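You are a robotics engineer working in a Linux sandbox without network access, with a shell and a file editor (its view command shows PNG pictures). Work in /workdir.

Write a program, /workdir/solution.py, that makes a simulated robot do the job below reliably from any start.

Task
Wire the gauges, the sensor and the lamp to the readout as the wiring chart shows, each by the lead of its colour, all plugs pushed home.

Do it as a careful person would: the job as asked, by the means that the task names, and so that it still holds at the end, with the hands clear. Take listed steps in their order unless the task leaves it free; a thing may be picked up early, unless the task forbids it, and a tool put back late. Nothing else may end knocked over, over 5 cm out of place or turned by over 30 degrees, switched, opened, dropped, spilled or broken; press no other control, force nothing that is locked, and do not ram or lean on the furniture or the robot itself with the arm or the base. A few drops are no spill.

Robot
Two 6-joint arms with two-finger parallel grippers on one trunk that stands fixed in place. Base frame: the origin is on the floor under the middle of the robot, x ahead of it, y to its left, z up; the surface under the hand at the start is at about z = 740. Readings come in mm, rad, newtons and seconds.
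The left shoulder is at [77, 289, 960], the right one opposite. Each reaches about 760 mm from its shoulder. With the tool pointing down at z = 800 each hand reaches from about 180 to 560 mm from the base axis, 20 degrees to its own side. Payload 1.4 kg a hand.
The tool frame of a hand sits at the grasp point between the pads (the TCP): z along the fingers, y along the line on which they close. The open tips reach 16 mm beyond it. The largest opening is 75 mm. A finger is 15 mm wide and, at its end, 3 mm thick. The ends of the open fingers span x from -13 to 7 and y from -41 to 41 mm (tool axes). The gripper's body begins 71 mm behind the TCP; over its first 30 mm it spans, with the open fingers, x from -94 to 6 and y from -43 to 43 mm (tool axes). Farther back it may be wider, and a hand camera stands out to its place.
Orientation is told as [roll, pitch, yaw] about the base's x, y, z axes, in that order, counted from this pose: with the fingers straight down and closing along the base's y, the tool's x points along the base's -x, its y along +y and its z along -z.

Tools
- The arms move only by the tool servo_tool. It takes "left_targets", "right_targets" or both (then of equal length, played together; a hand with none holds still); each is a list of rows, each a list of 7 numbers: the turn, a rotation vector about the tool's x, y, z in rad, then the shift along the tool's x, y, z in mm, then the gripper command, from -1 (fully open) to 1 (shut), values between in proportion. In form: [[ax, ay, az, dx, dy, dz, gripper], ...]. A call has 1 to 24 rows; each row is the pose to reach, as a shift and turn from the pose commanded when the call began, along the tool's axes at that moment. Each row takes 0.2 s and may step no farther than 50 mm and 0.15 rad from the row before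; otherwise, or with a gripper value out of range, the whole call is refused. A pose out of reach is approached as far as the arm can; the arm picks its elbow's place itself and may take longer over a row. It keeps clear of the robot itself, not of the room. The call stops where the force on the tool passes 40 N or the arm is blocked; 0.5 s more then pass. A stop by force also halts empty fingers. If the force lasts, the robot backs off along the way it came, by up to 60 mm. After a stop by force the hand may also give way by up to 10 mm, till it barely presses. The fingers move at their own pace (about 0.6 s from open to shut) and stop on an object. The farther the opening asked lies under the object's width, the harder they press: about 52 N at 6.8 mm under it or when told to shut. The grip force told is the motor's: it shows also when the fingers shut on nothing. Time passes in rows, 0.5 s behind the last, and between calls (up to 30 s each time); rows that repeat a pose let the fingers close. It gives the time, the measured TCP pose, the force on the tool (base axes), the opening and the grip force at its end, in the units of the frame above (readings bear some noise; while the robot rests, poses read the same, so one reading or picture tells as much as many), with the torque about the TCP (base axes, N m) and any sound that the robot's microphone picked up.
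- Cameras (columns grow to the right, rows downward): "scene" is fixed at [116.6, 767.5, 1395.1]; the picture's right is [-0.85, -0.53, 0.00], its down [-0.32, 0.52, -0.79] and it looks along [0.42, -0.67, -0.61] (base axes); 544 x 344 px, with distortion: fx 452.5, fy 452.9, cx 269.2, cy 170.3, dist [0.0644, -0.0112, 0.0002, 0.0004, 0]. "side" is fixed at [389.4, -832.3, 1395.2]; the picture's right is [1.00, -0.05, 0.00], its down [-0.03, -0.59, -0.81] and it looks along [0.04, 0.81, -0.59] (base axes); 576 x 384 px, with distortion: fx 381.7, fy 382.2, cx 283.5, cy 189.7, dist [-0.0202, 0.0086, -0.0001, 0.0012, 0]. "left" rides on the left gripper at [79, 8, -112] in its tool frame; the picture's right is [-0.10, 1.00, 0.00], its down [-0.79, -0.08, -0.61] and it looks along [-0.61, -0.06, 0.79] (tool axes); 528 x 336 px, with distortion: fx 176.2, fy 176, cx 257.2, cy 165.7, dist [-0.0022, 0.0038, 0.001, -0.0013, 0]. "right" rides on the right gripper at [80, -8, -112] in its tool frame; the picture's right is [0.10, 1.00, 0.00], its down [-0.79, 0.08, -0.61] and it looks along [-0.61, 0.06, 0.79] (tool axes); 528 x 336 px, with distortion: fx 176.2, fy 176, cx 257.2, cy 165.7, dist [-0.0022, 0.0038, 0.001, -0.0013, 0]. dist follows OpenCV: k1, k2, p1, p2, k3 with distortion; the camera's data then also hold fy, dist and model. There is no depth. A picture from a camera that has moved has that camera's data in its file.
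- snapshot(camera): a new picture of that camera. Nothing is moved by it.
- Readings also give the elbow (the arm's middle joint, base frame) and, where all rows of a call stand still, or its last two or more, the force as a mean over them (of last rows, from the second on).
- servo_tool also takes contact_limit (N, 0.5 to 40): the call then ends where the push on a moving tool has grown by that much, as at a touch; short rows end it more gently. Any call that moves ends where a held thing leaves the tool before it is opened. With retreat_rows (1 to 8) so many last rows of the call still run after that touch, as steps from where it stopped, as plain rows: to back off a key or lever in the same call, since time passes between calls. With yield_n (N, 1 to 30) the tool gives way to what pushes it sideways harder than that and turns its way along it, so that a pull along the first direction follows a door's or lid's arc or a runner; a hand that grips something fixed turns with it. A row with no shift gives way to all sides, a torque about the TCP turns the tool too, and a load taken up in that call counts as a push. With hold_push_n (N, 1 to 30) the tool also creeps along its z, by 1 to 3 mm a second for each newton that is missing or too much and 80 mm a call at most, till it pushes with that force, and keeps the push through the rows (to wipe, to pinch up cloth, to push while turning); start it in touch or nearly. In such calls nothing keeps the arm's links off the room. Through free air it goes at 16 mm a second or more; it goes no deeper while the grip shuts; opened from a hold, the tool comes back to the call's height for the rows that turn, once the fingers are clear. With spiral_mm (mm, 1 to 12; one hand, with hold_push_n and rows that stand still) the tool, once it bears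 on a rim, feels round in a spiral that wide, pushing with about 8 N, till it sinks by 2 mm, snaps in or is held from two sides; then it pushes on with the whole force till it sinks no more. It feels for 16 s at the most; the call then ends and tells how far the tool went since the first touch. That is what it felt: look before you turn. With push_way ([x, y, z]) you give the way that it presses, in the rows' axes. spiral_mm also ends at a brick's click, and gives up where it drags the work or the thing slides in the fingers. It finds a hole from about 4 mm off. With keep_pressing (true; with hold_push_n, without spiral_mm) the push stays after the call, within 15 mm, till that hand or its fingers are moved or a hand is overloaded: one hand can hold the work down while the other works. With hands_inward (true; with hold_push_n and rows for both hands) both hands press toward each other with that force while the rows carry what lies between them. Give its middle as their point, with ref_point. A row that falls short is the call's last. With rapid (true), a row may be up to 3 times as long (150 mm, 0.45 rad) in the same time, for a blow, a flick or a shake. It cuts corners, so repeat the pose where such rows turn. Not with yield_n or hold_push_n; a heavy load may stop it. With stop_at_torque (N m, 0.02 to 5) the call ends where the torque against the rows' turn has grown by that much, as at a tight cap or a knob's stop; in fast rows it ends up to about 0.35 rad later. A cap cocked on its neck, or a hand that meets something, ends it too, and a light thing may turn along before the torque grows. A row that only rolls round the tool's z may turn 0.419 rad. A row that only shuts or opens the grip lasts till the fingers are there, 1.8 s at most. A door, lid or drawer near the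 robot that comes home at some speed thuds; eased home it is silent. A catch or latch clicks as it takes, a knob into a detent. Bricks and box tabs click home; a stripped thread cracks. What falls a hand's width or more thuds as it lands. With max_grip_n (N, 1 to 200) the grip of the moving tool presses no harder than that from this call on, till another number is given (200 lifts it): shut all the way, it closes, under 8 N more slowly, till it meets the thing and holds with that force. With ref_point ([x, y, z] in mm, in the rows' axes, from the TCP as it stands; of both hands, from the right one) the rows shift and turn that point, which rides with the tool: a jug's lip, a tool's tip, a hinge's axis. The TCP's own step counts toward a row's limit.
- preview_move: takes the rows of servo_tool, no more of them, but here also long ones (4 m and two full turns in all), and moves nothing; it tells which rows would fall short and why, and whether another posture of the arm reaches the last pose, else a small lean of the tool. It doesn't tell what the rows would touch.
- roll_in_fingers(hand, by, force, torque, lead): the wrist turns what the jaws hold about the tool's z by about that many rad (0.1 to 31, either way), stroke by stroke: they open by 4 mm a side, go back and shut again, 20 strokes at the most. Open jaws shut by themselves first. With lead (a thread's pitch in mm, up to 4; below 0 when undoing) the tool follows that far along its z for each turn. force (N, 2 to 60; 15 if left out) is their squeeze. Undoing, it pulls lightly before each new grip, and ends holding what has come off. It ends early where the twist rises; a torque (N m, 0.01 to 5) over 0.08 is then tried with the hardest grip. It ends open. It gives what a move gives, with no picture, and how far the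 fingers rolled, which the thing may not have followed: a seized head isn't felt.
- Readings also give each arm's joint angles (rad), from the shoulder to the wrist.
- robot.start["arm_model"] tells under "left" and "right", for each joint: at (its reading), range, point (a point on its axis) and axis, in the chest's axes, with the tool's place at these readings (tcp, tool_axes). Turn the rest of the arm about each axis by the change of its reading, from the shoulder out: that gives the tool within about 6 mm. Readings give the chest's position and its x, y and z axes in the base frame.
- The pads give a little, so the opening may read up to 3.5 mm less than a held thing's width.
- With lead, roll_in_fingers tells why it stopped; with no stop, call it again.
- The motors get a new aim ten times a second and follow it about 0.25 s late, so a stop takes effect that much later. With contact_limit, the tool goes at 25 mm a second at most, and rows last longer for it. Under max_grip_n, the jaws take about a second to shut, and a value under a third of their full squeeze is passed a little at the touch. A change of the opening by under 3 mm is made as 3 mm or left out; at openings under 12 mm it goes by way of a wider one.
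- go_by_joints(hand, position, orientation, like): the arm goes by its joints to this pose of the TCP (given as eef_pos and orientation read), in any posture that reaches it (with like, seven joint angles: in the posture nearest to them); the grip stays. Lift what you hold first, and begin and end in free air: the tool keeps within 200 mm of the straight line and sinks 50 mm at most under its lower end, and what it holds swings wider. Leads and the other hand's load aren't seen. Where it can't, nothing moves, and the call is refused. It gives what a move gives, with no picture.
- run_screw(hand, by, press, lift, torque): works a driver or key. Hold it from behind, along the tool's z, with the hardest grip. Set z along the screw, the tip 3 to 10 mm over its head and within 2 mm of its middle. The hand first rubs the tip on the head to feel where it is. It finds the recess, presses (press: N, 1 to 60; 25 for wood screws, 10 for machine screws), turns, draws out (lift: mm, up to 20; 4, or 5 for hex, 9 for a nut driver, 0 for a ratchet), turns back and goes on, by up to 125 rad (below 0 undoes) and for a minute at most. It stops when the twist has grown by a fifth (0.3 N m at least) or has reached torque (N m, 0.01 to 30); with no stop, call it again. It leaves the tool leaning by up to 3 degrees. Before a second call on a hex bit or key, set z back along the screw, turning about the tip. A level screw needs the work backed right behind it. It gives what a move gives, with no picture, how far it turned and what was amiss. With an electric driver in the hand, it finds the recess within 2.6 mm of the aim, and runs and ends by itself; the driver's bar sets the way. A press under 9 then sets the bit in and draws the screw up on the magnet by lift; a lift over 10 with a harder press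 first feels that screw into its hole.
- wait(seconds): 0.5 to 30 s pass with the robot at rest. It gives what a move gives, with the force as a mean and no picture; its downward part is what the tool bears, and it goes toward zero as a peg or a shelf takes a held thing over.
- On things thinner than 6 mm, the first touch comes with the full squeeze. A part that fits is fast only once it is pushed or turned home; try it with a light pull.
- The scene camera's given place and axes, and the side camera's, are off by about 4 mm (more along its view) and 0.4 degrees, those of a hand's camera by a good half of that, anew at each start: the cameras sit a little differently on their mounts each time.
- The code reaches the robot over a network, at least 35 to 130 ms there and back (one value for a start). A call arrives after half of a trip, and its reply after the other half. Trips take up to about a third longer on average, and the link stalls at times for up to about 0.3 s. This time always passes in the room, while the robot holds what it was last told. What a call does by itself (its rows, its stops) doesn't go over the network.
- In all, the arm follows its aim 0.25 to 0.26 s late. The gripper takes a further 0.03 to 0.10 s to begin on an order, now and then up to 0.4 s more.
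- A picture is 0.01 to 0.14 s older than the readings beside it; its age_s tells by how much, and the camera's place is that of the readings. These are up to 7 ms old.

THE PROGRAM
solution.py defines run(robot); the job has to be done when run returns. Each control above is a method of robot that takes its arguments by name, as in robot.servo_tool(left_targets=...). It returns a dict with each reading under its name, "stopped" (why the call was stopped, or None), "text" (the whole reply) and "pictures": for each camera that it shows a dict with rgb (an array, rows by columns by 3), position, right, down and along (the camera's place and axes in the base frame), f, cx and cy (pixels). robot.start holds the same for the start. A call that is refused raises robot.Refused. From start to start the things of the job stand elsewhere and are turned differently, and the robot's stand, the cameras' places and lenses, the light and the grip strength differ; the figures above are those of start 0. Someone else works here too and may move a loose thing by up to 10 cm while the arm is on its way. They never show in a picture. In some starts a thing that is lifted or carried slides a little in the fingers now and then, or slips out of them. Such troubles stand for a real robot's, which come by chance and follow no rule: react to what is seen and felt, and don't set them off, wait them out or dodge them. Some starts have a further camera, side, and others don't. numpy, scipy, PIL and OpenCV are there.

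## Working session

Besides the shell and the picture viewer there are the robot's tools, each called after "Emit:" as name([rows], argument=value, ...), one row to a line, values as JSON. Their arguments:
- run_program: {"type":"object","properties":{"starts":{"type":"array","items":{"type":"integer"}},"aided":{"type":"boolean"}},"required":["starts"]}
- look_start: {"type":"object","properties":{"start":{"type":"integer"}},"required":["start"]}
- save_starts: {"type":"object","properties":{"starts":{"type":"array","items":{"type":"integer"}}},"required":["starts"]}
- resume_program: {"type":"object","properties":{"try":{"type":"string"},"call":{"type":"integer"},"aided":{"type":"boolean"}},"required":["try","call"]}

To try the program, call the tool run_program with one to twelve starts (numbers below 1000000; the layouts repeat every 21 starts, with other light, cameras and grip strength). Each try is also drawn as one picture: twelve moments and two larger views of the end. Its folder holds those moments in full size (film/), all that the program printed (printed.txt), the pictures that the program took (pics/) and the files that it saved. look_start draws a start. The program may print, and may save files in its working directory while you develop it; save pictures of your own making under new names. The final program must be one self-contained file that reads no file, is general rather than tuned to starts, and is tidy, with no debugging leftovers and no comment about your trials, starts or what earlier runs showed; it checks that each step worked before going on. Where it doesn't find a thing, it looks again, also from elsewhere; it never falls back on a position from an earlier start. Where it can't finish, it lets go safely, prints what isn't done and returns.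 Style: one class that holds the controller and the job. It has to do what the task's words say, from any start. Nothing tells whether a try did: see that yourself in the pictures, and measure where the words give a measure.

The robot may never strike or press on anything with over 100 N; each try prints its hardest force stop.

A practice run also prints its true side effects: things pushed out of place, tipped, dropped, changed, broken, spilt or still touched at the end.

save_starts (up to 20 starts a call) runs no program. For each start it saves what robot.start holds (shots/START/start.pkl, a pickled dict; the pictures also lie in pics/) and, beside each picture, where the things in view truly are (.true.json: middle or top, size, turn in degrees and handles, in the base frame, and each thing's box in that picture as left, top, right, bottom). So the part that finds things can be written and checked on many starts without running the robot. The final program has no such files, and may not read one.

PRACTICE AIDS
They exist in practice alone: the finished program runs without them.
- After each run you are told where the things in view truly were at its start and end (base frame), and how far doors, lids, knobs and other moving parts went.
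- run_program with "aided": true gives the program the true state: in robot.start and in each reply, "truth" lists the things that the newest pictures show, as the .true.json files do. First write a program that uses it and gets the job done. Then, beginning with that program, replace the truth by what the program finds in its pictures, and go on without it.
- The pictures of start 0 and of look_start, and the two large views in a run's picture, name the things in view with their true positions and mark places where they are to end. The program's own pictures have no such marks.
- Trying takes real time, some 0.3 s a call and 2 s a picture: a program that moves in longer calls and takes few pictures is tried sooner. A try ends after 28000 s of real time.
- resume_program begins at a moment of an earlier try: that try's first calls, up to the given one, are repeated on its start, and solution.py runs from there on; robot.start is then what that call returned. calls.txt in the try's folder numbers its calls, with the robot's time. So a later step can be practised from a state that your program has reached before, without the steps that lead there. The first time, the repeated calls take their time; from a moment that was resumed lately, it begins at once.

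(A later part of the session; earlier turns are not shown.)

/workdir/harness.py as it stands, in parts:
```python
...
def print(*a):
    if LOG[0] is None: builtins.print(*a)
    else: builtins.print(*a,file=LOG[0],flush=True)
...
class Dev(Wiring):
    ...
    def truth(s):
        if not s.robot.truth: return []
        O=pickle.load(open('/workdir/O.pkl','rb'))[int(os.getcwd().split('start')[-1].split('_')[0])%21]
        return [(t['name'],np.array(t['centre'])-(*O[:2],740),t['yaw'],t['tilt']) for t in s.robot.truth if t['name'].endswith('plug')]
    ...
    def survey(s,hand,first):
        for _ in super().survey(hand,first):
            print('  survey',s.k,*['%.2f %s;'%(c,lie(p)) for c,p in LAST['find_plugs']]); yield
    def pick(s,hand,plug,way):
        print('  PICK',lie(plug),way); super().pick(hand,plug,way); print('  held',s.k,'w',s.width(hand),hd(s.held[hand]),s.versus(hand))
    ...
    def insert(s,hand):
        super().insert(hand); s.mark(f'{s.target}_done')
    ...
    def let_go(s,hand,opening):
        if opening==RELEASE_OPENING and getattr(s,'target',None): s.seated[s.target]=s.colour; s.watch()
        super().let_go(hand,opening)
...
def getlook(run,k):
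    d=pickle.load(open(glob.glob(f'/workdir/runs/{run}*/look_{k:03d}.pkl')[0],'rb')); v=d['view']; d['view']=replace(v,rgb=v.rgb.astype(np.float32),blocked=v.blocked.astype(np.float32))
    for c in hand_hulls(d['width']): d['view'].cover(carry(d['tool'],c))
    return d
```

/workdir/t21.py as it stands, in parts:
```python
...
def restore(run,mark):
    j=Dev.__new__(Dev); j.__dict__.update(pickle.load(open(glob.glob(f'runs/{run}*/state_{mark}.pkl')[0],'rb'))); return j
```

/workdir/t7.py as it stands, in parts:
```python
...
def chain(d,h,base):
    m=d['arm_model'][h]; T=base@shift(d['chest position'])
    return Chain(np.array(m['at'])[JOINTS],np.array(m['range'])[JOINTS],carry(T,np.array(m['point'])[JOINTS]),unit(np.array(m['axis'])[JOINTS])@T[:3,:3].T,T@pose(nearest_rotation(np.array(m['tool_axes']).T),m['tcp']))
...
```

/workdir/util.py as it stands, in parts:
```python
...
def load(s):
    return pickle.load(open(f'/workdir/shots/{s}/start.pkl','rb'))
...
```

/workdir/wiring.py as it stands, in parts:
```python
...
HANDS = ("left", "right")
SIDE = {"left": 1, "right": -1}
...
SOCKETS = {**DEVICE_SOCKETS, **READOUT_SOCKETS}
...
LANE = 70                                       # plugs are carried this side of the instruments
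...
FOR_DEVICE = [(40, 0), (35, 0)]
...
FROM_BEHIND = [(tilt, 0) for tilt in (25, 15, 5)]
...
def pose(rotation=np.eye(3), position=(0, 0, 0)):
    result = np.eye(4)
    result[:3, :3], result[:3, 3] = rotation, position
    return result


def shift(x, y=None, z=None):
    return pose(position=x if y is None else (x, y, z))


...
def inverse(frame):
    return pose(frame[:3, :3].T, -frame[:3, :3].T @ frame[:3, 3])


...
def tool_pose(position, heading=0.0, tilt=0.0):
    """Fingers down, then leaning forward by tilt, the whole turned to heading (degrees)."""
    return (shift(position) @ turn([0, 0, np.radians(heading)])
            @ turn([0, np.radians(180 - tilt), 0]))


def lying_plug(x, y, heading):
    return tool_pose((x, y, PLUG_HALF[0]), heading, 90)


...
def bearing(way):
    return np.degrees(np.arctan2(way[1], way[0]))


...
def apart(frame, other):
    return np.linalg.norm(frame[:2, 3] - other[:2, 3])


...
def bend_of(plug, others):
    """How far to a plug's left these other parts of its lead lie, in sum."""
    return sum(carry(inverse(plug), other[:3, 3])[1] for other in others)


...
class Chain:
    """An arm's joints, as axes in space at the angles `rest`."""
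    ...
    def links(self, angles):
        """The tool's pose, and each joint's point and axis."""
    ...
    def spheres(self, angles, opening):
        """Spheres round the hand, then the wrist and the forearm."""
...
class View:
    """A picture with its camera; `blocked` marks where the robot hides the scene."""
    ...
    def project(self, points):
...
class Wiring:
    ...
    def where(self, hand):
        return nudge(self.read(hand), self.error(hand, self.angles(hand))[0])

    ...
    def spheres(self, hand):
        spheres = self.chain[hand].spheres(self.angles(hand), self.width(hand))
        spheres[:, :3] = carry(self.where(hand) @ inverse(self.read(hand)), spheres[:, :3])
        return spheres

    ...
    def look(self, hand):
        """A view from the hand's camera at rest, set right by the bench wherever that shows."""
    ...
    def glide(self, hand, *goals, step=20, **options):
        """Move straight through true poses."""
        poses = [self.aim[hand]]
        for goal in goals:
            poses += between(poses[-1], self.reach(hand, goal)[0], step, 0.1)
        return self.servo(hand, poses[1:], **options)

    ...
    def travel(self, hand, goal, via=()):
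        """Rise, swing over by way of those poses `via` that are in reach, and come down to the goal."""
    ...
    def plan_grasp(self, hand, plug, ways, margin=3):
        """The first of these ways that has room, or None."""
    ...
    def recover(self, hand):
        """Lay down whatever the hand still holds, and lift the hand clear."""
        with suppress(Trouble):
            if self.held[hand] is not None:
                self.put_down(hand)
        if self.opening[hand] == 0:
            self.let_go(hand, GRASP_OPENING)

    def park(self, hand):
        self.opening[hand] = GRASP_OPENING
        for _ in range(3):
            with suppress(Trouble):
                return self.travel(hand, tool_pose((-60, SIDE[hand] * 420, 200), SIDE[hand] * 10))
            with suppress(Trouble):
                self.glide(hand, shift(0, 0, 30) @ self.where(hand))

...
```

Emit:
run_program(starts=[0,9], aided=true)

```text
start 0: the program ran to its end; ended at 125 s after 92 calls; force stops 0; side effects: none; picture: runs/032_start0/film.png
truly, at the start (base frame, mm): yellow lead middle [444.0, 311.0, 743.0]; yellow plug middle [428.0, 198.0, 748.0], turned 58.0 degrees; yellow plug middle [358.0, 237.0, 748.0], turned 76.0 degrees; red lead middle [514.0, 450.0, 743.0]; red plug middle [587.0, 363.0, 748.0], turned 105.0 degrees; red plug middle [512.0, 336.0, 748.0], turned 125.0 degrees; blue lead middle [457.0, -418.0, 744.0]; blue plug middle [495.0, -312.0, 748.0], turned 138.0 degrees; blue plug middle [417.0, -312.0, 748.0], turned -90.0 degrees; black lead middle [597.0, -425.0, 743.0]; black plug middle [624.0, -317.0, 748.0], turned 95.0 degrees; black plug middle [545.0, -327.0, 748.0], turned 89.0 degrees; orange lead middle [420.0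, -273.0, 743.0]; orange plug middle [489.0, -186.0, 748.0], turned 74.0 degrees; orange plug middle [413.0, -162.0, 748.0], turned 79.0 degrees
truly, at the end (base frame, mm): yellow lead middle [325.0, 283.0, 743.0]; yellow plug middle [436.0, 348.0, 748.0], turned -35.0 degrees; yellow plug middle [404.0, 167.0, 748.0], turned 130.0 degrees; red lead middle [514.0, 450.0, 743.0]; red plug middle [587.0, 363.0, 748.0], turned 105.0 degrees; red plug middle [512.0, 336.0, 748.0], turned 125.0 degrees; blue lead middle [392.0, -334.0, 743.0]; blue plug middle [497.0, -302.0, 748.0], turned 56.0 degrees; blue plug middle [463.0, -245.0, 749.0], turned 36.0 degrees; black lead middle [597.0, -425.0, 743.0]; black plug middle [624.0, -317.0, 748.0], turned 95.0 degrees; black plug middle [545.0, -327.0, 748.0], turned 89.0 degrees; orange lead middle [321.0, -271.0, 745.0]; orange plug middle [395.0, -206.0, 748.0], turned 48.0 degrees; orange plug middle [412.0, -271.0, 755.0], turned 76.0 degrees

start 9: the program ran to its end; ended at 91 s after 71 calls; force stops 0; side effects: none; picture: runs/032_start9/film.png
truly, at the start (base frame, mm): yellow lead middle [350.0, 318.0, 745.0]; yellow plug middle [319.0, 215.0, 748.0], turned 24.0 degrees; yellow plug middle [252.0, 257.0, 748.0], turned 80.0 degrees; red lead middle [415.0, 390.0, 743.0]; red plug middle [444.0, 280.0, 748.0], turned 71.0 degrees; red plug middle [364.0, 288.0, 748.0], turned 96.0 degrees; blue lead middle [408.0, -394.0, 743.0]; blue plug middle [454.0, -290.0, 748.0], turned 93.0 degrees; blue plug middle [375.0, -285.0, 748.0], turned 153.0 degrees; black lead middle [604.0, -305.0, 743.0]; black plug middle [684.0, -228.0, 748.0], turned 63.0 degrees; black plug middle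 [612.0, -194.0, 748.0], turned 58.0 degrees; orange lead middle [352.0, -308.0, 743.0]; orange plug middle [373.0, -193.0, 748.0], turned 57.0 degrees; orange plug middle [310.0, -241.0, 748.0], turned -158.0 degrees; wiring chart middle [719.0, 160.0, 903.0], turned -100.0 degrees
truly, at the end (base frame, mm): yellow lead middle [284.0, 452.0, 744.0]; yellow plug middle [423.0, 488.0, 748.0], turned -89.0 degrees; yellow plug middle [276.0, 297.0, 748.0], turned 124.0 degrees; red lead middle [415.0, 391.0, 743.0]; red plug middle [444.0, 280.0, 748.0], turned 87.0 degrees; red plug middle [366.0, 290.0, 748.0], turned 93.0 degrees; blue lead middle [408.0, -394.0, 743.0]; blue plug middle [454.0, -290.0, 748.0], turned 94.0 degrees; blue plug middle [375.0, -285.0, 748.0], turned 97.0 degrees; black lead middle [604.0, -305.0, 743.0]; black plug middle [684.0, -228.0, 748.0], turned 63.0 degrees; black plug middle [612.0, -194.0, 748.0], turned 58.0 degrees; orange lead middle [365.0, -409.0, 749.0]; orange plug middle [331.0, -301.0, 749.0], turned -27.0 degrees; orange plug middle [402.0, -350.0, 750.0], turned -98.0 degrees
```

```bash
cd /workdir; for r in 032_start0 032_start9; do grep -vE "look|survey" runs/$r/log.txt | sed 's/array//g; s/np.float64//g; s/\. / /g' | cut -c1-200; done; ls runs/032_start0/x_* | head -50 | xargs -n1 basename | tr '\n' ' '
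```

```text
  PICK [ 75 168.] h-123 (15, 0)
  grip w 15.1
  held 7 w 15.1 [-7  12.7] a-76 T-e [ 1.2 -1.2  1.9] tilt 90/90
SHOW yellow0 [(([ 74., 169.,  51.]), 160.0, 90), (([  6., 207.,   8.]), 159.0, 90)]
   lead [[19.0, 230.0, 8.0], [87.0, 193.0, 51.0], [139.0, 320.0, 10.0], [97.0, 338.0, 3.0]] 51.0
F [-0.1, -0.4, 0.3]
SHOW yellow150 [(([ 75., 170., 139.]), 159.0, 90), (([ -6., 214.,   9.]), 133.0, 90)]
   lead [[14.0, 233.0, 8.0], [88.0, 193.0, 139.0], [151.0, 299.0, 58.0], [130.0, 306.0, 27.0]] 139.0
T the left hand cannot reach its goal
  REST [ 80 320.] h-6
  PICK [  62 -189.] h69 (40, 0)
  grip w 15.2
  held 13 w 15.1 [-4.6 15.7] a-51 T-e [ 0.3  0.8 -0.6] tilt 90/90
SHOW orange0 [(([ 137., -216.,    8.]), 167.0, 90), (([  61., -193.,   52.]), 137.0, 90)]
   lead [[29.0, -342.0, 10.0], [82.0, -361.0, 2.0], [130.0, -240.0, 8.0], [54.0, -216.0, 52.0]] 52.0
F [0.2, 0.1, -1.6]
SHOW orange150 [(([ 149., -213.,   11.]), 155.0, 90), (([  60., -193.,  141.]), 133.0, 90)]
   lead [[20.0, -313.0, 49.0], [61.0, -327.0, 4.0], [138.0, -235.0, 11.0], [53.0, -217.0, 141.0]] 141.0
F [-0.5, 0.5, -1.2]
SHOW orange250 [(([ 152., -204.,   10.]), 127.0, 82), (([  60., -193.,  241.]), 142.0, 90)]
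   lead [[21.0, -268.0, 129.0], [22.0, -270.0, 104.0], [133.0, -219.0, 13.0], [133.0, -219.0, 13.0]] 241.0
F [-0.6, 0.4, -2.6]
SHOW orange340 [(([  36., -285.,   26.]), 100.0, 11), (([  58., -193.,  333.]), 72.0, 90)]
   lead [[-10.0, -290.0, 182.0], [30.0, -289.0, 61.0], [51.0, -217.0, 333.0], [51.0, -217.0, 333.0]] 333.0
SHOW orangetop0 [(([   7., -419.,   25.]), 42.0, 24), (([  79., -483.,  331.]), 14.0, 90)]
   lead [[-28.0, -434.0, 181.0], [34.0, -483.0, 327.0], [54.0, -484.0, 331.0], [2.0, -428.0, 47.0]] 331.0
SHOW orangelaid0 [(([ -13., -425.,    8.]), -38.0, 90), (([ 121., -238.,   25.]), -58.0, 90)]
   lead [[-73.0, -292.0, 2.0], [-23.0, -403.0, 8.0], [97.0, -238.0, 25.0], [-27.0, -231.0, 3.0]] 25.0
SHOW orangetop1 [(([ -44., -439.,   25.]), 38.0, 21), (([  27., -487.,  329.]), 111.0, 90)]
   lead [[-85.0, -440.0, 181.0], [2.0, -487.0, 329.0], [2.0, -487.0, 329.0], [-85.0, -440.0, 175.0]] 329.0
SHOW orangelaid1 [(([ -27., -454.,    8.]), -57.0, 90), (([ 121., -235.,   26.]), -64.0, 91)]
   lead [[-65.0, -319.0, 2.0], [-32.0, -430.0, 8.0], [96.0, -235.0, 26.0], [-17.0, -243.0, 3.0]] 26.0
SHOW orangetop2 [(([ -34., -418.,   26.]), 30.0, 11), (([  76., -407.,  327.]), 35.0, 90)]
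   lead [[-43.0, -367.0, 180.0], [-36.0, -414.0, 51.0], [51.0, -407.0, 327.0], [51.0, -407.0, 327.0]] 327.0
SHOW orangelaid2 [(([ -14., -439.,    8.]), -74.0, 90), (([ 123., -236.,   26.]), -7.0, 93)]
   lead [[-68.0, -303.0, 2.0], [-23.0, -416.0, 8.0], [98.0, -236.0, 24.0], [-20.0, -236.0, 3.0]] 25.0
  REST [  60 -300.] h-9
  PICK [ 18 185.] h-126 (15, 0)
  grip w 15.0
  held 7 w 15.0 [-7.2 13.9] a-76 T-e [ 0.5  0.7 -5.7] tilt 90/89
SHOW yellow0 [(([ 21., 190.,  50.]), -110.0, 90), (([-47., 232.,   8.]), 143.0, 90)]
   lead [[-33.0, 255.0, 8.0], [35.0, 213.0, 51.0], [104.0, 311.0, 11.0], [44.0, 346.0, 7.0]] 51.0
F [-0.1, 0.4, 0.4]
SHOW yellow150 [(([ 22., 189., 138.]), -124.0, 90), (([-56., 240.,   9.]), 128.0, 90)]
   lead [[-35.0, 257.0, 9.0], [36.0, 212.0, 138.0], [110.0, 287.0, 88.0], [84.0, 319.0, 34.0]] 138.0
F [-0.7, 0.1, -0.2]
SHOW yellow250 [(([ 18., 189., 240.]), -162.0, 90), (([-58., 238.,  13.]), 114.0, 67)]
   lead [[-35.0, 249.0, 24.0], [32.0, 212.0, 240.0], [94.0, 266.0, 174.0], [89.0, 283.0, 124.0]] 240.0
T the left hand cannot reach its goal
  REST [120 460.] h-3
  PICK [   7 -270.] h126 (5, 0)
  grip w 15.0
  held 13 w 15.0 [-7.7 12.4] a-86 T-e [ 0.9 -7.1  2.5] tilt 90/88
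SHOW orange0 [(([  74., -218.,    8.]), -155.0, 90), (([  12., -266.,   50.]), 105.0, 90)]
   lead [[16.0, -389.0, 20.0], [47.0, -396.0, 12.0], [93.0, -242.0, 8.0], [89.0, -238.0, 8.0]] 50.0
F [0.6, -0.2, -1.4]
SHOW orange150 [(([  79., -217.,   11.]), -150.0, 90), (([  12., -267.,  136.]), 84.0, 90)]
   lead [[27.0, -386.0, 92.0], [51.0, -390.0, 77.0], [94.0, -243.0, 11.0], [91.0, -238.0, 11.0]] 136.0
F [0.4, -0.9, -1.2]
SHOW orange250 [(([  69., -274.,   11.]), 167.0, 81), (([   8., -265.,  240.]), 109.0, 90)]
   lead [[5.0, -378.0, 173.0], [19.0, -379.0, 146.0], [64.0, -298.0, 15.0], [22.0, -285.0, 240.0]] 240.0
T the right hand cannot reach its goal
  REST [ 100 -380.] h81
x_orange0_scene.png x_orange0_side.png x_orange150_scene.png x_orange150_side.png x_orange250_scene.png x_orange250_side.png x_orange340_scene.png x_orange340_side.png x_orangelaid0_scene.png x_orangelaid0_side.png x_orangelaid1_scene.png x_orangelaid1_side.png x_orangelaid2_scene.png x_orangelaid2_side.png x_orangetop0_scene.png x_orangetop0_side.png x_orangetop1_scene.png x_orangetop1_side.png x_orangetop2_scene.png x_orangetop2_side.png x_yellow0_scene.png x_yellow0_side.png x_yellow150_scene.png x_yellow150_side.png 
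```

```bash
cd /workdir && python - <<'E'
import cv2,numpy as np
n=['orange0','orange150','orange250','orange340','orangetop0','orangelaid0','orangetop1','orangelaid1','orangetop2']
ims=[cv2.resize(cv2.imread(f'runs/032_start0/x_{k}_side.png')[110:384,130:430],None,fx=1.7,fy=1.7,interpolation=cv2.INTER_CUBIC) for k in n]
cv2.imwrite('v/a.png',np.vstack([np.hstack(ims[i:i+3]) for i in (0,3,6)]))
E
```

```text
(no output)
```

View /workdir/v/a.png

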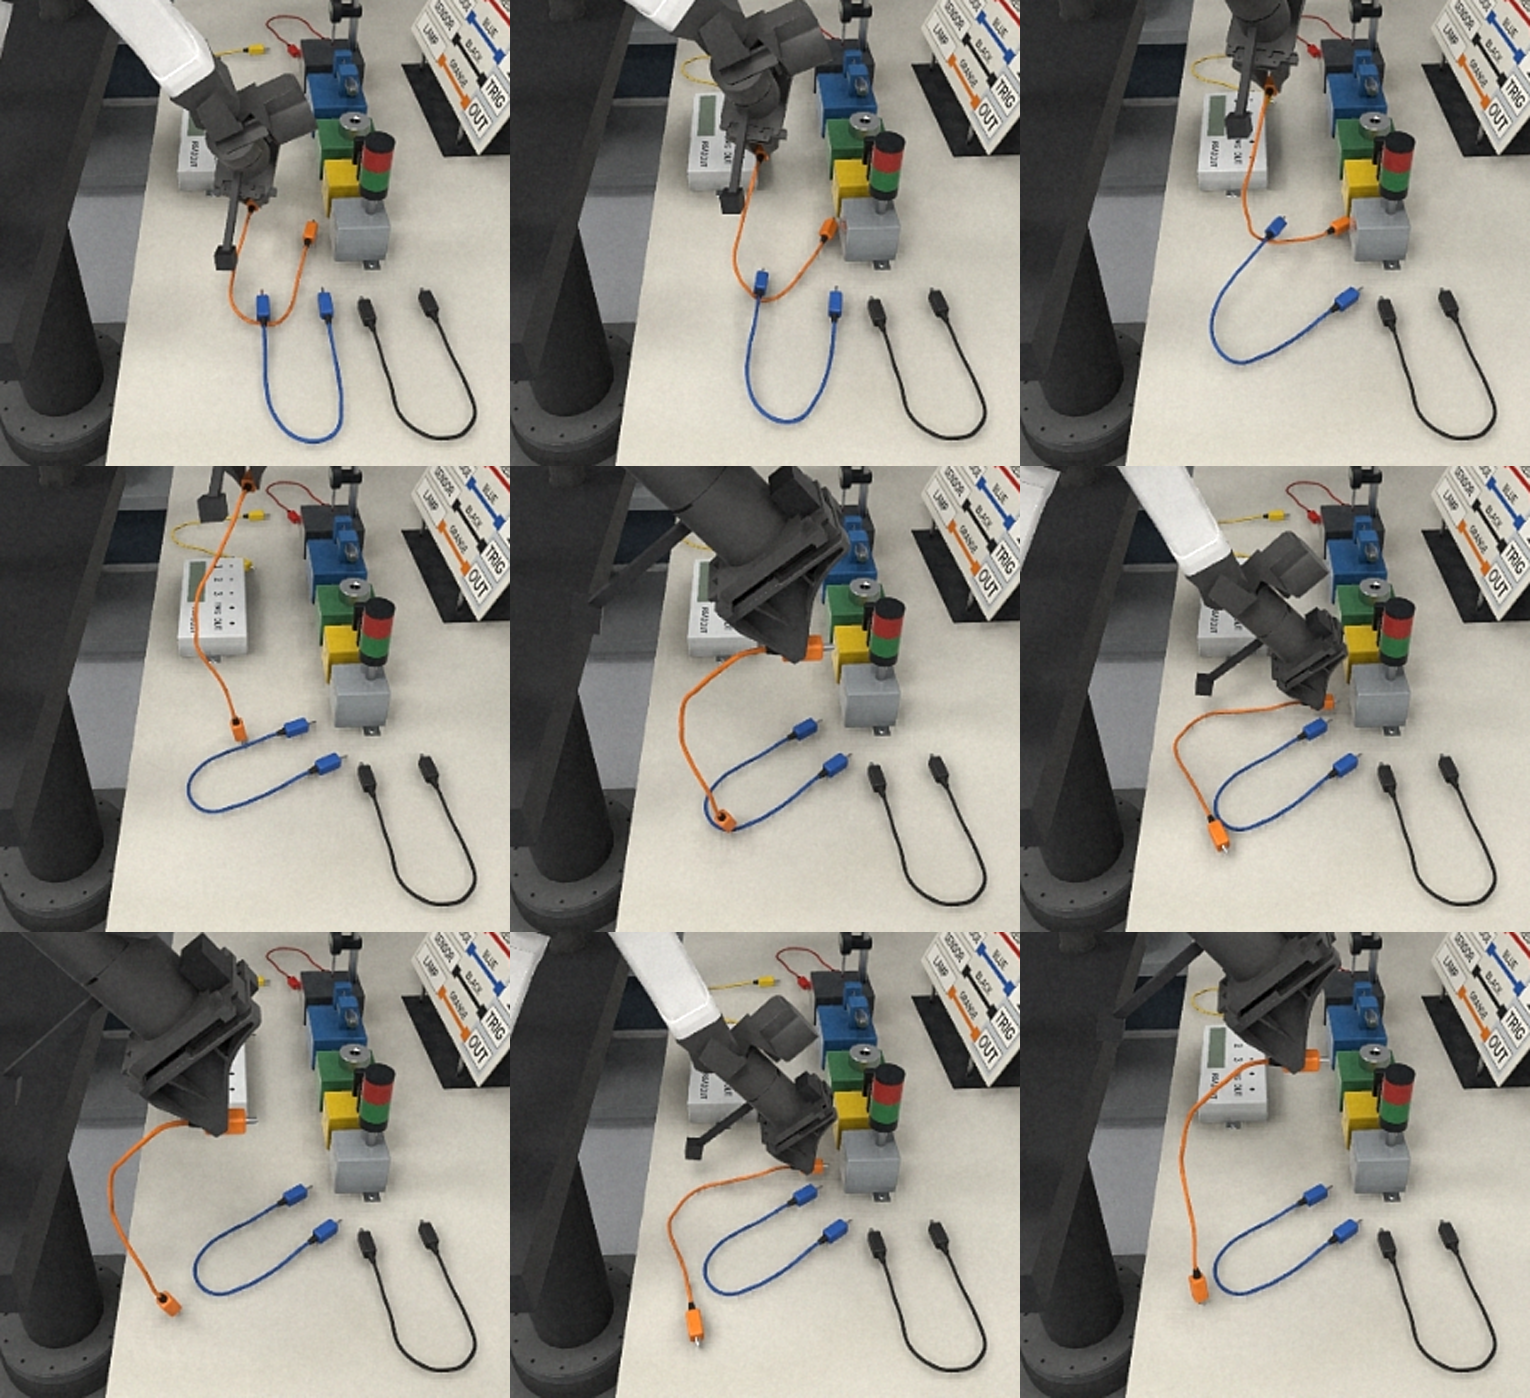

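```bash
cd /workdir && cat > solution.py <<'E'
import sys; sys.path.insert(0,'/workdir')
from harness import *
def other(s,hand):
    O=pickle.load(open('/workdir/O.pkl','rb'))[int(os.getcwd().split('start')[-1].split('_')[0])%21]
    T=[t for t in s.truth() if t[0].startswith(s.colour)]; me=s.where(hand)[:3,3]
    if len(T)<2: return 'unseen'
    t=max(T,key=lambda t:np.linalg.norm(t[1]-me))
    C=[np.array(x['corners'])-(*O[:2],740) for x in s.robot.truth if x['name']==s.colour+' lead']
    h=''
    if C:
        c=min(C[0],key=lambda c:np.linalg.norm(c-t[1])); d=t[1]-c
        if np.linalg.norm(d)<30: h='h%.0f'%bearing(d)
        h+=' minx %.0f top %.0f'%(C[0][:,0].min(),C[0][:,2].max())
    return f'{t[1].round()} tilt {t[3]} {h}'
def snap(s,label,cam):
    p=s.robot.snapshot(camera=cam)['pictures'][cam]; cv2.imwrite(f'x_{label}.png',p['rgb'][...,::-1])
def run(robot):
    s=Dev(robot)
    for hand in HANDS:
        s.look(hand); s.park(hand)
    n=0
    for hand,colour,devs in (('left','red',('micrometer','height gauge')),('right','blue',('ring gauge','lamp'))):
        sd=SIDE[hand]; s.colour=colour; s.target=devs[0]; last=None
        cam='side' if hand=='right' and 'side' in s.fixed_cameras else 'scene'
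        for rnd in range(2):
          try:
            s.loose=[]
            for _ in s.survey(hand,0):
                if len(s.loose)>1: break
            o=None
            for ways in (FOR_DEVICE,FROM_BEHIND):
                for plug in s.loose:
                    w=(last is None or apart(plug,last)>50) and s.plan_grasp(hand,plug,ways)
                    if w and not o: o=(plug,w)
            if not o: print('none'); continue
            print('BEND outward',SIDE[hand]*bend_of(o[0],s.loose))
            s.pick(hand,*o); tilt=o[1][0]
            for k,(dev,x0,out) in enumerate(((0,150,300),(0,80,300),(1,150,270),(1,200,250),(1,110,230))):
                y=SOCKETS[devs[dev]][1]
                try:
                    s.travel(hand,tool_pose((x0,y+sd*out,400),0,50))
                    if k==0: snap(s,f'{colour}{rnd}top',cam)
                    for _ in range(3 if k<2 else 1):
                        s.robot.wait(seconds=0.5); print('  hang',s.where(hand)[:3,3].round(),other(s,hand))
                    s.glide(hand,tool_pose((x0,y+sd*out,310),0,50),tool_pose((LANE,y,100),0,tilt),tool_pose((110,y,35),0,tilt),step=25)
                    snap(s,f'{colour}{rnd}{k}',cam)
                    print('LAID',colour,rnd,k,(x0,y+sd*out),other(s,hand))
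                    s.glide(hand,tool_pose((LANE,y,120),0,tilt),step=35)
                except Trouble as t: print('T',t)
            tool=lying_plug(90,sd*230,0)@inverse(s.held[hand]); s.glide(hand,shift(0,0,50)@tool,shift(0,0,2)@tool); s.let_go(hand,30); s.glide(hand,shift(0,0,50)@tool); last=tool
          except Trouble as t: print('T',t); s.recover(hand)
        s.park(hand)
E
```

```text
(no output)
```

Emit:
run_program(starts=[7,19], aided=true)

```text
start 7: the program ran to its end; ended at 355 s after 202 calls; force stops 0; side effects: none; picture: runs/033_start7/film.png
truly, at the start (base frame, mm): yellow lead middle [360.0, 313.0, 744.0]; yellow plug middle [370.0, 198.0, 748.0], turned 62.0 degrees; yellow plug middle [295.0, 225.0, 748.0], turned 102.0 degrees; red lead middle [438.0, 428.0, 743.0]; red plug middle [497.0, 331.0, 748.0], turned 89.0 degrees; red plug middle [418.0, 316.0, 748.0], turned 120.0 degrees; blue lead middle [485.0, -488.0, 743.0]; blue plug middle [511.0, -377.0, 748.0], turned 105.0 degrees; blue plug middle [432.0, -388.0, 748.0], turned 103.0 degrees; black lead middle [587.0, -451.0, 743.0]; black plug middle [627.0, -347.0, 748.0], turned 86.0 degrees; black plug middle [547.0, -347.0, 748.0], turned 82.0 degrees; orange lead middle [353.0, -345.0, 743.0]; orange plug middle [373.0, -236.0, 748.0], turned 103.0 degrees; orange plug middle [294.0, -251.0, 748.0], turned 103.0 degrees
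truly, at the end (base frame, mm): yellow lead middle [362.0, 312.0, 744.0]; yellow plug middle [372.0, 200.0, 748.0], turned 38.0 degrees; yellow plug middle [292.0, 223.0, 748.0], turned 160.0 degrees; red lead middle [351.0, 252.0, 768.0]; red plug middle [463.0, 204.0, 750.0], turned -104.0 degrees; red plug middle [371.0, 377.0, 753.0], turned -3.0 degrees; blue lead middle [340.0, -325.0, 755.0]; blue plug middle [431.0, -267.0, 749.0], turned -145.0 degrees; blue plug middle [397.0, -416.0, 748.0], turned -152.0 degrees; black lead middle [587.0, -451.0, 743.0]; black plug middle [627.0, -347.0, 748.0], turned 86.0 degrees; black plug middle [547.0, -347.0, 748.0], turned 82.0 degrees; orange lead middle [352.0, -346.0, 743.0]; orange plug middle [375.0, -237.0, 748.0], turned 99.0 degrees; orange plug middle [294.0, -251.0, 748.0], turned 121.0 degrees

start 19: the program ran to its end; ended at 344 s after 193 calls; force stops 0; side effects: none; picture: runs/033_start19/film.png
truly, at the start (base frame, mm): yellow lead middle [296.0, 216.0, 743.0]; yellow plug middle [384.0, 145.0, 748.0], turned 117.0 degrees; yellow plug middle [316.0, 104.0, 748.0], turned 135.0 degrees; red lead middle [490.0, 340.0, 743.0]; red plug middle [538.0, 237.0, 748.0], turned 90.0 degrees; red plug middle [458.0, 231.0, 748.0], turned 109.0 degrees; blue lead middle [359.0, -573.0, 743.0]; blue plug middle [442.0, -496.0, 748.0], turned 71.0 degrees; blue plug middle [371.0, -460.0, 748.0], turned 68.0 degrees; black lead middle [597.0, -558.0, 743.0]; black plug middle [614.0, -448.0, 748.0], turned 100.0 degrees; black plug middle [536.0, -465.0, 748.0], turned 94.0 degrees; orange lead middle [281.0, -443.0, 743.0]; orange plug middle [322.0, -340.0, 748.0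], turned 92.0 degrees; orange plug middle [242.0, -339.0, 748.0], turned 92.0 degrees; wiring chart middle [683.0, -116.0, 903.0], turned -100.0 degrees
truly, at the end (base frame, mm): yellow lead middle [295.0, 213.0, 743.0]; yellow plug middle [389.0, 148.0, 748.0], turned -56.0 degrees; yellow plug middle [318.0, 100.0, 748.0], turned 38.0 degrees; red lead middle [270.0, 155.0, 749.0]; red plug middle [389.0, 94.0, 749.0], turned 163.0 degrees; red plug middle [342.0, 263.0, 748.0], turned 22.0 degrees; blue lead middle [284.0, -408.0, 750.0]; blue plug middle [380.0, -367.0, 749.0], turned -152.0 degrees; blue plug middle [334.0, -496.0, 750.0], turned -160.0 degrees; black lead middle [597.0, -558.0, 743.0]; black plug middle [614.0, -448.0, 748.0], turned 100.0 degrees; black plug middle [536.0, -465.0, 748.0], turned 94.0 degrees; orange lead middle [283.0, -442.0, 743.0]; orange plug middle [324.0, -339.0, 748.0], turned 81.0 degrees; orange plug middle [242.0, -339.0, 748.0], turned 100.0 degrees
```

```bash
cd /workdir; for r in 033_start7 033_start19; do grep -vE "look|survey|grip" runs/$r/log.txt | sed 's/array//g; s/np.float64//g; s/\. / /g' | cut -c1-200; done
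```

```text
BEND outward 78.94408179827006
  PICK [ 65 338.] h-84 (40, 0)
  held 7 w 15.1 [-3.7 17.5] a-50 T-e [-2.3  1.6 -5.8] tilt 89/90
  hang [148 373 398.] [108 365  56.] tilt 9  minx 85 top 388
  hang [148 373 398.] [ 73 396  58.] tilt 5  minx 71 top 388
  hang [148 373 398.] [ 66 406  60.] tilt 7 h72 minx 65 top 388
LAID red 0 0 (150, 370.0) [ 45 314  11.] tilt 90 h66 minx -24 top 52
  hang [ 82 371 404.] [ -3 403  67.] tilt 6 h90 minx -3 top 394
  hang [ 82 371 404.] [ 11 415  67.] tilt 9 h76 minx 5 top 394
  hang [ 82 371 404.] [ 26 409  66.] tilt 9 h45 minx 10 top 394
LAID red 0 1 (80, 370.0) [ 21 265   8.] tilt 90 h56 minx -57 top 55
  hang [147 476 404.] [ 84 559  75.] tilt 18 h76 minx 72 top 394
LAID red 0 2 (150, 475.0) [ 49 449   8.] tilt 90 h63 minx -26 top 28
  hang [198 458 395.] [121 504  59.] tilt 10 h76 minx 119 top 385
LAID red 0 3 (200, 455.0) [113 379   8.] tilt 90 h25 minx -21 top 30
  hang [108 431 401.] [ 33 461  62.] tilt 7 h76 minx 31 top 391
LAID red 0 4 (110, 435.0) [ 33 423   8.] tilt 90 h56 minx -51 top 24
BEND outward -154.8490193530987
  PICK [ 31 413.] h54 (40, 0)
  held 12 w 15.0 [-3.5 17.2] a-50 T-e [0.5 1.2 2.6] tilt 90/90
  hang [150 371 402.] [ 85 388  58.] tilt 9  minx 78 top 389
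  hang [150 371 402.] [ 67 376  60.] tilt 6  minx 63 top 389
  hang [150 371 402.] [ 83 341  61.] tilt 11 h-37 minx 73 top 389
LAID red 1 0 (150, 370.0) [ 54 231  11.] tilt 90 h64 minx -43 top 63
  hang [ 76 373 398.] [-13 402  58.] tilt 5  minx -16 top 385
  hang [ 76 373 398.] [ 26 371  55.] tilt 12  minx 6 top 385
  hang [ 76 373 398.] [ 26 342  59.] tilt 14 h-34 minx 4 top 385
LAID red 1 1 (80, 370.0) [-20 341  10.] tilt 90 h77 minx -26 top 27
  hang [150 472 401.] [ 88 525  59.] tilt 10  minx 81 top 387
LAID red 1 2 (150, 475.0) [ 45 405  10.] tilt 81 h79 minx -39 top 40
  hang [198 456 400.] [121 494  59.] tilt 6  minx 117 top 387
LAID red 1 3 (200, 455.0) [106 352   8.] tilt 90 h48 minx -35 top 36
  hang [109 438 400.] [ 46 451  57.] tilt 8  minx 39 top 387
LAID red 1 4 (110, 435.0) [ 20 402  13.] tilt 99 h84 minx -45 top 23
BEND outward 79.14868889444276
  PICK [  80 -368.] h96 (15, 0)
  held 17 w 15.0 [-7.5 14.4] a-75 T-e [-0.7 -0.9  4.5] tilt 90/90
  hang [ 150 -355  399.] [  66 -366   45.] tilt 6 h-108 minx 67 top 381
  hang [ 150 -355  399.] [  69 -383   46.] tilt 9 h-117 minx 71 top 381
  hang [ 150 -355  399.] [  94 -384   43.] tilt 9 h-76 minx 92 top 381
LAID blue 0 0 (150, -355.0) [  76 -254   10.] tilt 81 h-48 minx -33 top 65
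  hang [  79 -353  401.] [   0 -411   54.] tilt 15 h-98 minx 1 top 382
  hang [  79 -353  401.] [   1 -398   50.] tilt 13 h-99 minx 2 top 382
  hang [  79 -353  401.] [  12 -372   44.] tilt 7 h-90 minx 12 top 382
LAID blue 0 1 (80, -355.0) [  22 -272   11.] tilt 90 h-68 minx -48 top 59
  hang [ 149 -505  403.] [  99 -500   43.] tilt 4  minx 96 top 384
LAID blue 0 2 (150, -505.0) [  79 -450    8.] tilt 89 h-51 minx -31 top 26
T the right hand finds no free way
  hang [ 109 -464  400.] [  65 -469   40.] tilt 6  minx 56 top 380
LAID blue 0 4 (110, -465.0) [  57 -455    8.] tilt 89 h-59 minx -39 top 24
BEND outward -157.90284910560302
  PICK [  39 -408.] h-45 (40, 0)
  held 22 w 15.1 [-5.2 18.9] a-50 T-e [-1.3  5.8 -7.1] tilt 90/89
  hang [ 152 -357  397.] [ 100 -330   55.] tilt 8 h63 minx 82 top 385
  hang [ 152 -357  397.] [  73 -370   56.] tilt 1  minx 73 top 385
  hang [ 152 -357  397.] [  62 -357   57.] tilt 4 h135 minx 63 top 385
LAID blue 1 0 (150, -355.0) [  81 -216    8.] tilt 90 h-54 minx -39 top 44
  hang [  77 -353  400.] [  14 -342   58.] tilt 5  minx 4 top 388
  hang [  77 -353  400.] [   9 -339   59.] tilt 5  minx 3 top 388
  hang [  77 -353  400.] [   9 -339   59.] tilt 5  minx 3 top 388
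LAID blue 1 1 (80, -355.0) [  13 -244    8.] tilt 90 h-77 minx -56 top 49
  hang [ 150 -506  400.] [  64 -495   60.] tilt 5 h124 minx 66 top 387
LAID blue 1 2 (150, -505.0) [  72 -359    8.] tilt 90 h-49 minx -46 top 47
T the right hand finds no free way
  hang [ 106 -465  402.] [   6 -489   64.] tilt 6 h-162 minx 9 top 389
LAID blue 1 4 (110, -465.0) [  47 -398    8.] tilt 90 h-63 minx -43 top 40
BEND outward 78.94768633618015
  PICK [155 353.] h-96 (40, 0)
  held 8 w 15.0 [-3.9 15.7] a-50 T-e [-0.5 -2.7 -2.9] tilt 90/90
  hang [149 368 401.] [ 98 360  57.] tilt 7  minx 81 top 389
  hang [149 368 401.] [ 75 368  58.] tilt 3  minx 72 top 389
  hang [149 368 401.] [ 65 402  62.] tilt 7 h72 minx 64 top 389
LAID red 0 0 (150, 370.0) [ 72 323  10.] tilt 82 h58 minx -8 top 63
  hang [ 78 371 401.] [ 14 414  61.] tilt 9 h53 minx -1 top 389
  hang [ 78 371 401.] [  2 408  61.] tilt 7 h72 minx -3 top 389
  hang [ 78 371 401.] [ -5 396  60.] tilt 5 h90 minx -5 top 389
LAID red 0 1 (80, 370.0) [ 11 306   9.] tilt 86 h72 minx -46 top 62
  hang [147 474 400.] [111 538  64.] tilt 16 h45 minx 76 top 388
LAID red 0 2 (150, 475.0) [ 64 381   8.] tilt 90 h36 minx -52 top 27
  hang [199 457 400.] [ 90 492  65.] tilt 9 h124 minx 92 top 388
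LAID red 0 3 (200, 455.0) [ 89 349   8.] tilt 90 h22 minx -46 top 27
  hang [110 438 398.] [ 31 478  58.] tilt 8 h90 minx 28 top 386
LAID red 0 4 (110, 435.0) [ 27 429   8.] tilt 90 h61 minx -52 top 27
BEND outward -169.94845988483422
  PICK [ 29 423.] h51 (40, 0)
  held 13 w 15.2 [-3.7 16 ] a-51 T-e [-1   4.2  1.1] tilt 90/89
  hang [150 372 401.] [ 76 397  59.] tilt 5  minx 72 top 390
  hang [150 372 401.] [ 72 419  61.] tilt 6  minx 69 top 390
  hang [150 372 401.] [ 70 426  62.] tilt 7  minx 67 top 390
LAID red 1 0 (150, 370.0) [ 66 324  13.] tilt 70 h62 minx 54 top 28
  hang [ 79 372 400.] [  1 385  59.] tilt 5  minx -2 top 388
  hang [ 79 372 400.] [ -4 385  60.] tilt 4  minx -6 top 388
  hang [ 79 372 400.] [  6 373  59.] tilt 7  minx 2 top 388
LAID red 1 1 (80, 370.0) [ 27 301   8.] tilt 90 h62 minx -43 top 45
  hang [146 475 398.] [ 90 482  56.] tilt 9  minx 80 top 387
LAID red 1 2 (150, 475.0) [ 34 412   8.] tilt 91 h49 minx -61 top 27
  hang [199 455 401.] [ 88 481  66.] tilt 3  minx 89 top 389
LAID red 1 3 (200, 455.0) [107 374   8.] tilt 90 h51 minx -31 top 34
  hang [110 436 400.] [ 48 452  58.] tilt 7  minx 41 top 389
LAID red 1 4 (110, 435.0) [ 12 406   8.] tilt 90 h84 minx -50 top 26
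BEND outward 79.06479465078482
  PICK [  68 -341.] h63 (40, 0)
  held 18 w 15.0 [-3.2 17.2] a-51 T-e [ 0.1  4.2 -0.5] tilt 90/89
  hang [ 150 -355  400.] [ 107 -328   56.] tilt 10  minx 81 top 387
  hang [ 150 -355  400.] [  88 -328   56.] tilt 6  minx 76 top 387
  hang [ 150 -355  400.] [  71 -350   57.] tilt 3  minx 68 top 387
LAID blue 0 0 (150, -355.0) [  41 -284    9.] tilt 85 h-57 minx -44 top 57
  hang [  77 -357  398.] [  -9 -385   59.] tilt 7 h-90 minx -10 top 385
  hang [  77 -357  398.] [  -8 -389   59.] tilt 8 h-76 minx -10 top 385
  hang [  77 -357  398.] [  -9 -388   60.] tilt 8 h-76 minx -10 top 386
LAID blue 0 1 (80, -355.0) [  -2 -223    8.] tilt 90 h-59 minx -77 top 53
T the right hand finds no free way
T the right hand finds no free way
  hang [ 110 -466  401.] [   4 -482   61.] tilt 6 h-117 minx 5 top 387
LAID blue 0 4 (110, -465.0) [  52 -417    8.] tilt 90 h-42 minx -62 top 26
BEND outward -143.85279469629876
  PICK [  55 -418.] h-51 (40, 0)
  held 23 w 15.0 [-4  17.8] a-50 T-e [-0.4  0.3 -5.9] tilt 89/90
  hang [ 148 -356  401.] [  75 -342   61.] tilt 6  minx 70 top 390
  hang [ 148 -356  401.] [  77 -343   61.] tilt 6  minx 70 top 390
  hang [ 148 -356  401.] [  77 -343   61.] tilt 6  minx 70 top 390
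LAID blue 1 0 (150, -355.0) [  69 -220    8.] tilt 90 h-62 minx -44 top 41
  hang [  76 -356  399.] [  14 -323   61.] tilt 10 h53 minx 0 top 389
  hang [  76 -356  399.] [  10 -335   60.] tilt 8  minx 0 top 388
  hang [  76 -356  399.] [   5 -347   59.] tilt 6  minx -1 top 388
LAID blue 1 1 (80, -355.0) [   9 -259    8.] tilt 90 h-83 minx -59 top 35
T the right hand finds no free way
T the right hand finds no free way
  hang [ 108 -468  399.] [ -28 -429   72.] tilt 13 h135 minx -24 top 386
LAID blue 1 4 (110, -465.0) [  35 -372    8.] tilt 90 h-66 minx -53 top 36
```

```bash
cd /workdir && grep -n "STOP\|REACH" runs/031_start9/log.txt | cut -c1-150; awk '/MARK TRIG_held call 865/,/MARK TRIG_held945/' runs/031_start9/log.txt | cut -c1-130 | head -40; sed -n '865p;900p;945p' runs/031_start9/calls.txt; ls runs/031_start9/film; python - <<'E'
from t21 import *
for k in (134,135,136,137,138,139):
    d=getlook('031_start9',k); r=d['reading']; print(k,np.degrees(r['right_joint angles']).round(),r['right_elbow'],d['tool'][:3,3].round())
j=restore('031_start9','TRIG_held945'); a=np.array(getlook('031_start9',135)['reading']['right_joint angles'])[JOINTS]
t,p,ax=j.chain['right'].links(a); print(p.round()); print(j.chain['right'].spheres(a,15)[-8:].round())
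E
```

```text
64:   STOP 93 stopped in row 1 (left hand): the force on the tool passed its limit at 40 N (the readings are from after the stop); the commanded pose 
283:   STOP 562 stopped in row 2 (right hand): the force on the tool passed its limit at 40 N (the readings are from after the stop); the commanded po
442:   STOP 900 stopped in row 3 (right hand): the arm was blocked (forearm on something outside); the commanded pose is now the measured one
457:   STOP 951 stopped in row 1 (right hand): the arm was blocked; the commanded pose is now the measured one
461:   STOP 965 stopped in row 3 (right hand): the arm was blocked (forearm on something outside); the commanded pose is now the measured one
464:   STOP 976 stopped in row 2 (right hand): the arm was blocked; the commanded pose is now the measured one
466:   STOP 981 stopped in row 1 (right hand): the arm was blocked (forearm on something outside); the commanded pose is now the measured one
469:   STOP 993 stopped in row 2 (right hand): the arm was blocked; the commanded pose is now the measured one
471:   STOP 999 stopped in row 1 (right hand): the arm was blocked (forearm on something outside); the commanded pose is now the measured one
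474:   STOP 1012 stopped in row 2 (right hand): the arm was blocked; the commanded pose is now the measured one
477:   STOP 1021 stopped in row 2 (right hand): the arm was blocked; the commanded pose is now the measured one
480:   STOP 1032 stopped in row 2 (right hand): the arm was blocked (forearm on something outside); the commanded pose is now the measured one
483:   STOP 1041 stopped in row 3 (right hand): the arm was blocked (forearm on something outside); the commanded pose is now the measured one
492:   STOP 1050 stopped in row 1 (right hand): the arm was blocked; the commanded pose is now the measured one
497:   STOP 1072 stopped in row 2 (right hand): the arm was blocked (forearm on something outside); the commanded pose is now the measured one
499:   STOP 1077 stopped in row 1 (right hand): the arm was blocked (forearm on something outside); the commanded pose is now the measured one
501:   STOP 1081 stopped in row 3 (right hand): the arm was blocked; the commanded pose is now the measured one
505:   STOP 1098 stopped in row 3 (right hand): the arm was blocked (forearm on something outside); the commanded pose is now the measured one
507:   STOP 1099 stopped in row 1 (right hand): the arm was blocked (forearm on something outside); the commanded pose is now the measured one
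509:   STOP 1109 stopped in row 2 (right hand): the arm was blocked; the commanded pose is now the measured one
512:   STOP 1118 stopped in row 3 (right hand): the arm was blocked; the commanded pose is now the measured one
516:   STOP 1136 stopped in row 2 (right hand): the arm was blocked (forearm on something outside); the commanded pose is now the measured one
542:   STOP 1177 stopped in row 3 (right hand): the arm was blocked; the commanded pose is now the measured one
556:   STOP 1193 stopped in row 1 (right hand): the force on the tool passed its limit at 40 N (the readings are from after the stop); the commanded p
MARK TRIG_held call 865 t 1048.5 look 133
  socket TRIG heading -55 lean 0
  via 26
  look 134 right call 868 backing 228 corr [ 1.8 -1.5 -3.1] [-0.4 -0.4 -0.1] T-e [ 1.3  5.3 -1.5] tilt 0/1
  check 134 clear 5.7 w 15.0 [-3.9 15. ] a-51 T-e [ 2.2  5.3 -1.9] tilt 0/1
  look 135 right call 870 backing 228 corr [0.2 0.1 1. ] [ 0.  -0.1 -0. ] T-e [ 2.1  5.3 -2.1] tilt 1/0
  check 135 clear 5.5 w 15.0 [-3.9 15. ] a-50 T-e [ 2.1  5.3 -2.1] tilt 1/1
  press 6 [-4.4 14.2  5. ] F [-1. -3. -9.] False true [-1. 19.  1.] 3
  lined True [-1.1 10.6] a-50 T-e [5.5 5.4 2. ] tilt 2/1
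  press 6 [ 1.1 -0.8 -0.4] F [-2. -2. -8.] False true [4. 4. 2.] 0
  press 6 [ 2.9 -0.5 -2. ] F [-0.  1. -4.] False true [8. 4. 1.] 1
  press 6 [-3.5 -0.1  1.9] F [ 2. -1. -5.] False true [2. 5. 4.] 1
   STOP 900 stopped in row 3 (right hand): the arm was blocked (forearm on something outside); the commanded pose is now the measu
  press 10 [-3.6 -0.2  0.5] F [-6.  5. -4.] False true [3. 6. 3.] 3
  press 6 [ 2.3  2.6 -1.4] F [-3. -0. -8.] False true [6. 8. 1.] 0
  press 6 [-1.  -3.3 -1.3] F [-2. -1. -9.] False true [5. 2. 1.] 1
  press 6 [-0.8  2.3 -0.9] F [-2.  0. -7.] False true [3. 8. 1.] 0
  press 6 [ 1.9 -2.6 -1.4] F [-0.  1. -6.] False true [7. 2. 1.] 1
  press 6 [ 7.2  0.4 -0.8] F [-2.  1. -7.] False true [10.  6.  1.] 1
  press 6 [-6.4  1.9 -0.6] F [-0. -2. -7.] False true [0. 6. 1.] 1
MARK TRIG_held945 call 945 t 1120.7 look 135
865 1048.5 s servo_tool
900 1083.9 s servo_tool
945 1120.7 s servo_tool
00_0s.png
01_50s.png
02_116s.png
03_184s.png
04_283s.png
05_432s.png
06_666s.png
07_824s.png
08_1020s.png
09_1253s.png
10_1624s.png
11_1903s.png
134 [23. 46.  0. 95. 51. 41. 71.] [252.1, -216.9, 1144.1] [ 36. -50. 104.]
135 [24. 47.  0. 96. 49. 40. 71.] [254.9, -214.0, 1140.2] [ 34. -47.  96.]
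136 [25. 54.  0. 81. 67. 44. 59.] [272.0, -201.0, 1114.8] [ 36. -47. 101.]
137 [25. 54.  0. 83. 63. 45. 60.] [271.0, -199.9, 1116.0] [ 36. -45.  92.]
138 [25. 53.  0. 83. 65. 44. 60.] [268.1, -201.9, 1120.2] [ 31. -46. 101.]
139 [25. 54.  0. 82. 64. 45. 60.] [272.1, -198.9, 1114.1] [ 36. -44.  93.]
[[-239. -325.  179.]
 [-221. -317.  220.]
 [ -44. -239.  400.]
 [ 134. -161.  239.]
 [ 155. -152.  158.]
 [ 104. -144.  145.]]
[[ 133. -162.  164.   38.]
 [ 145. -156.  199.   38.]
 [ 134. -161.  239.   42.]
 [  99. -177.  271.   42.]
 [  63. -192.  303.   42.]
 [  27. -208.  335.   42.]
 [  -8. -223.  368.   42.]
 [ -44. -239.  400.   42.]]
```

```bash
cd /workdir && python - <<'E'
import cv2,numpy as np
ims=[cv2.imread(f'runs/031_start9/film/{k}') for k in ('08_1020s.png','09_1253s.png')]
print(ims[0].shape)
cv2.imwrite('v/a.png',np.hstack(ims))
E
```

```text
(400, 640, 3)
```

View /workdir/v/a.png

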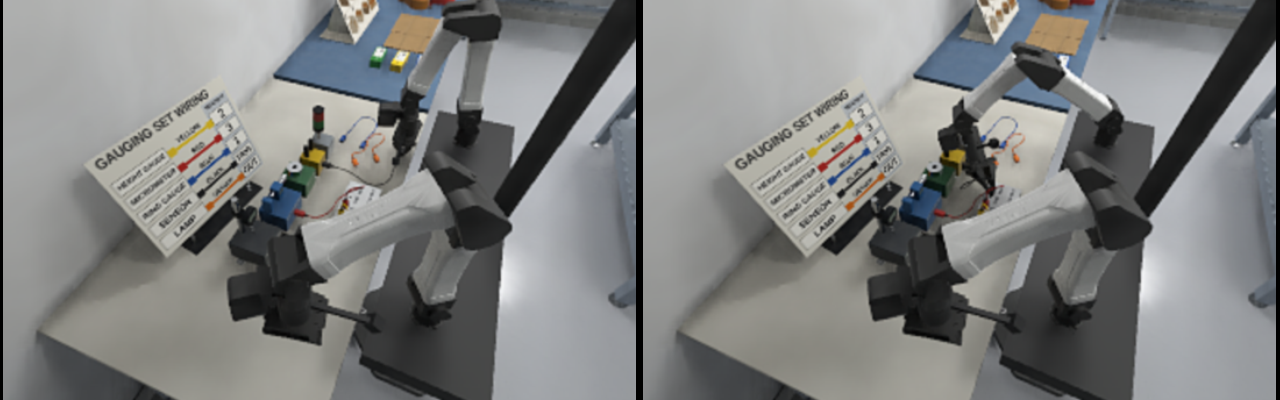

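```bash
cd /workdir && cat > t53.py <<'E'
from t21 import *
ims=[]
for s in (0,1,2,3,5,6,8,9,12,14):
    st=pickle.load(open(f'shots/{s}/start.pkl','rb'))
    chest=pose(np.transpose(st["chest axes"]),st["chest position"])
    for cam,hand in (('side','right'),('scene','left')):
        if cam not in st['pictures']: continue
        v=View.of(st['pictures'][cam]); ch=Chain.of(st['arm_model'][hand],chest); a=np.array(st[hand+'_joint angles'])[JOINTS]
        tool,P,A=ch.links(a); k=3
        im=cv2.resize((255*(v.rgb/255)**.6).astype(np.uint8),None,fx=k,fy=k,interpolation=cv2.INTER_CUBIC)
        U=lambda p:tuple(((v.project(p)+.5)*k-.5).round().astype(int))
        for *c,r in ch.spheres(a,75)[29:]:
            d=(c-v.eye)@v.frame[:3,2]; cv2.circle(im,U(np.array(c)),int(k*r*v.focal[0]/d),(0,255,255),1)
        for i in (3,4,5): cv2.circle(im,U(P[i]),3,(255,0,0),-1)
        for t in (-25,-50,-75): cv2.circle(im,U(P[4]+t*A[4]),3,(255,0,255),-1)
        cv2.circle(im,U(tool[:3,3]),3,(0,255,0),-1)
        x,y=U(P[5]); im=cv2.copyMakeBorder(im,300,300,300,300,0)[y+300-230:y+300+230,x+300-260:x+300+260]
        if im.shape[:2]==(460,520) and (im.sum(2)==0).mean()<0.25: ims.append(im[...,::-1])
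ims=ims[:9]; ims+=[np.zeros_like(ims[0])]*(-len(ims)%3)
cv2.imwrite('v/a.png',np.vstack([np.hstack(ims[i:i+3]) for i in range(0,len(ims),3)]))
E
python t53.py
```

```text
(no output)
```

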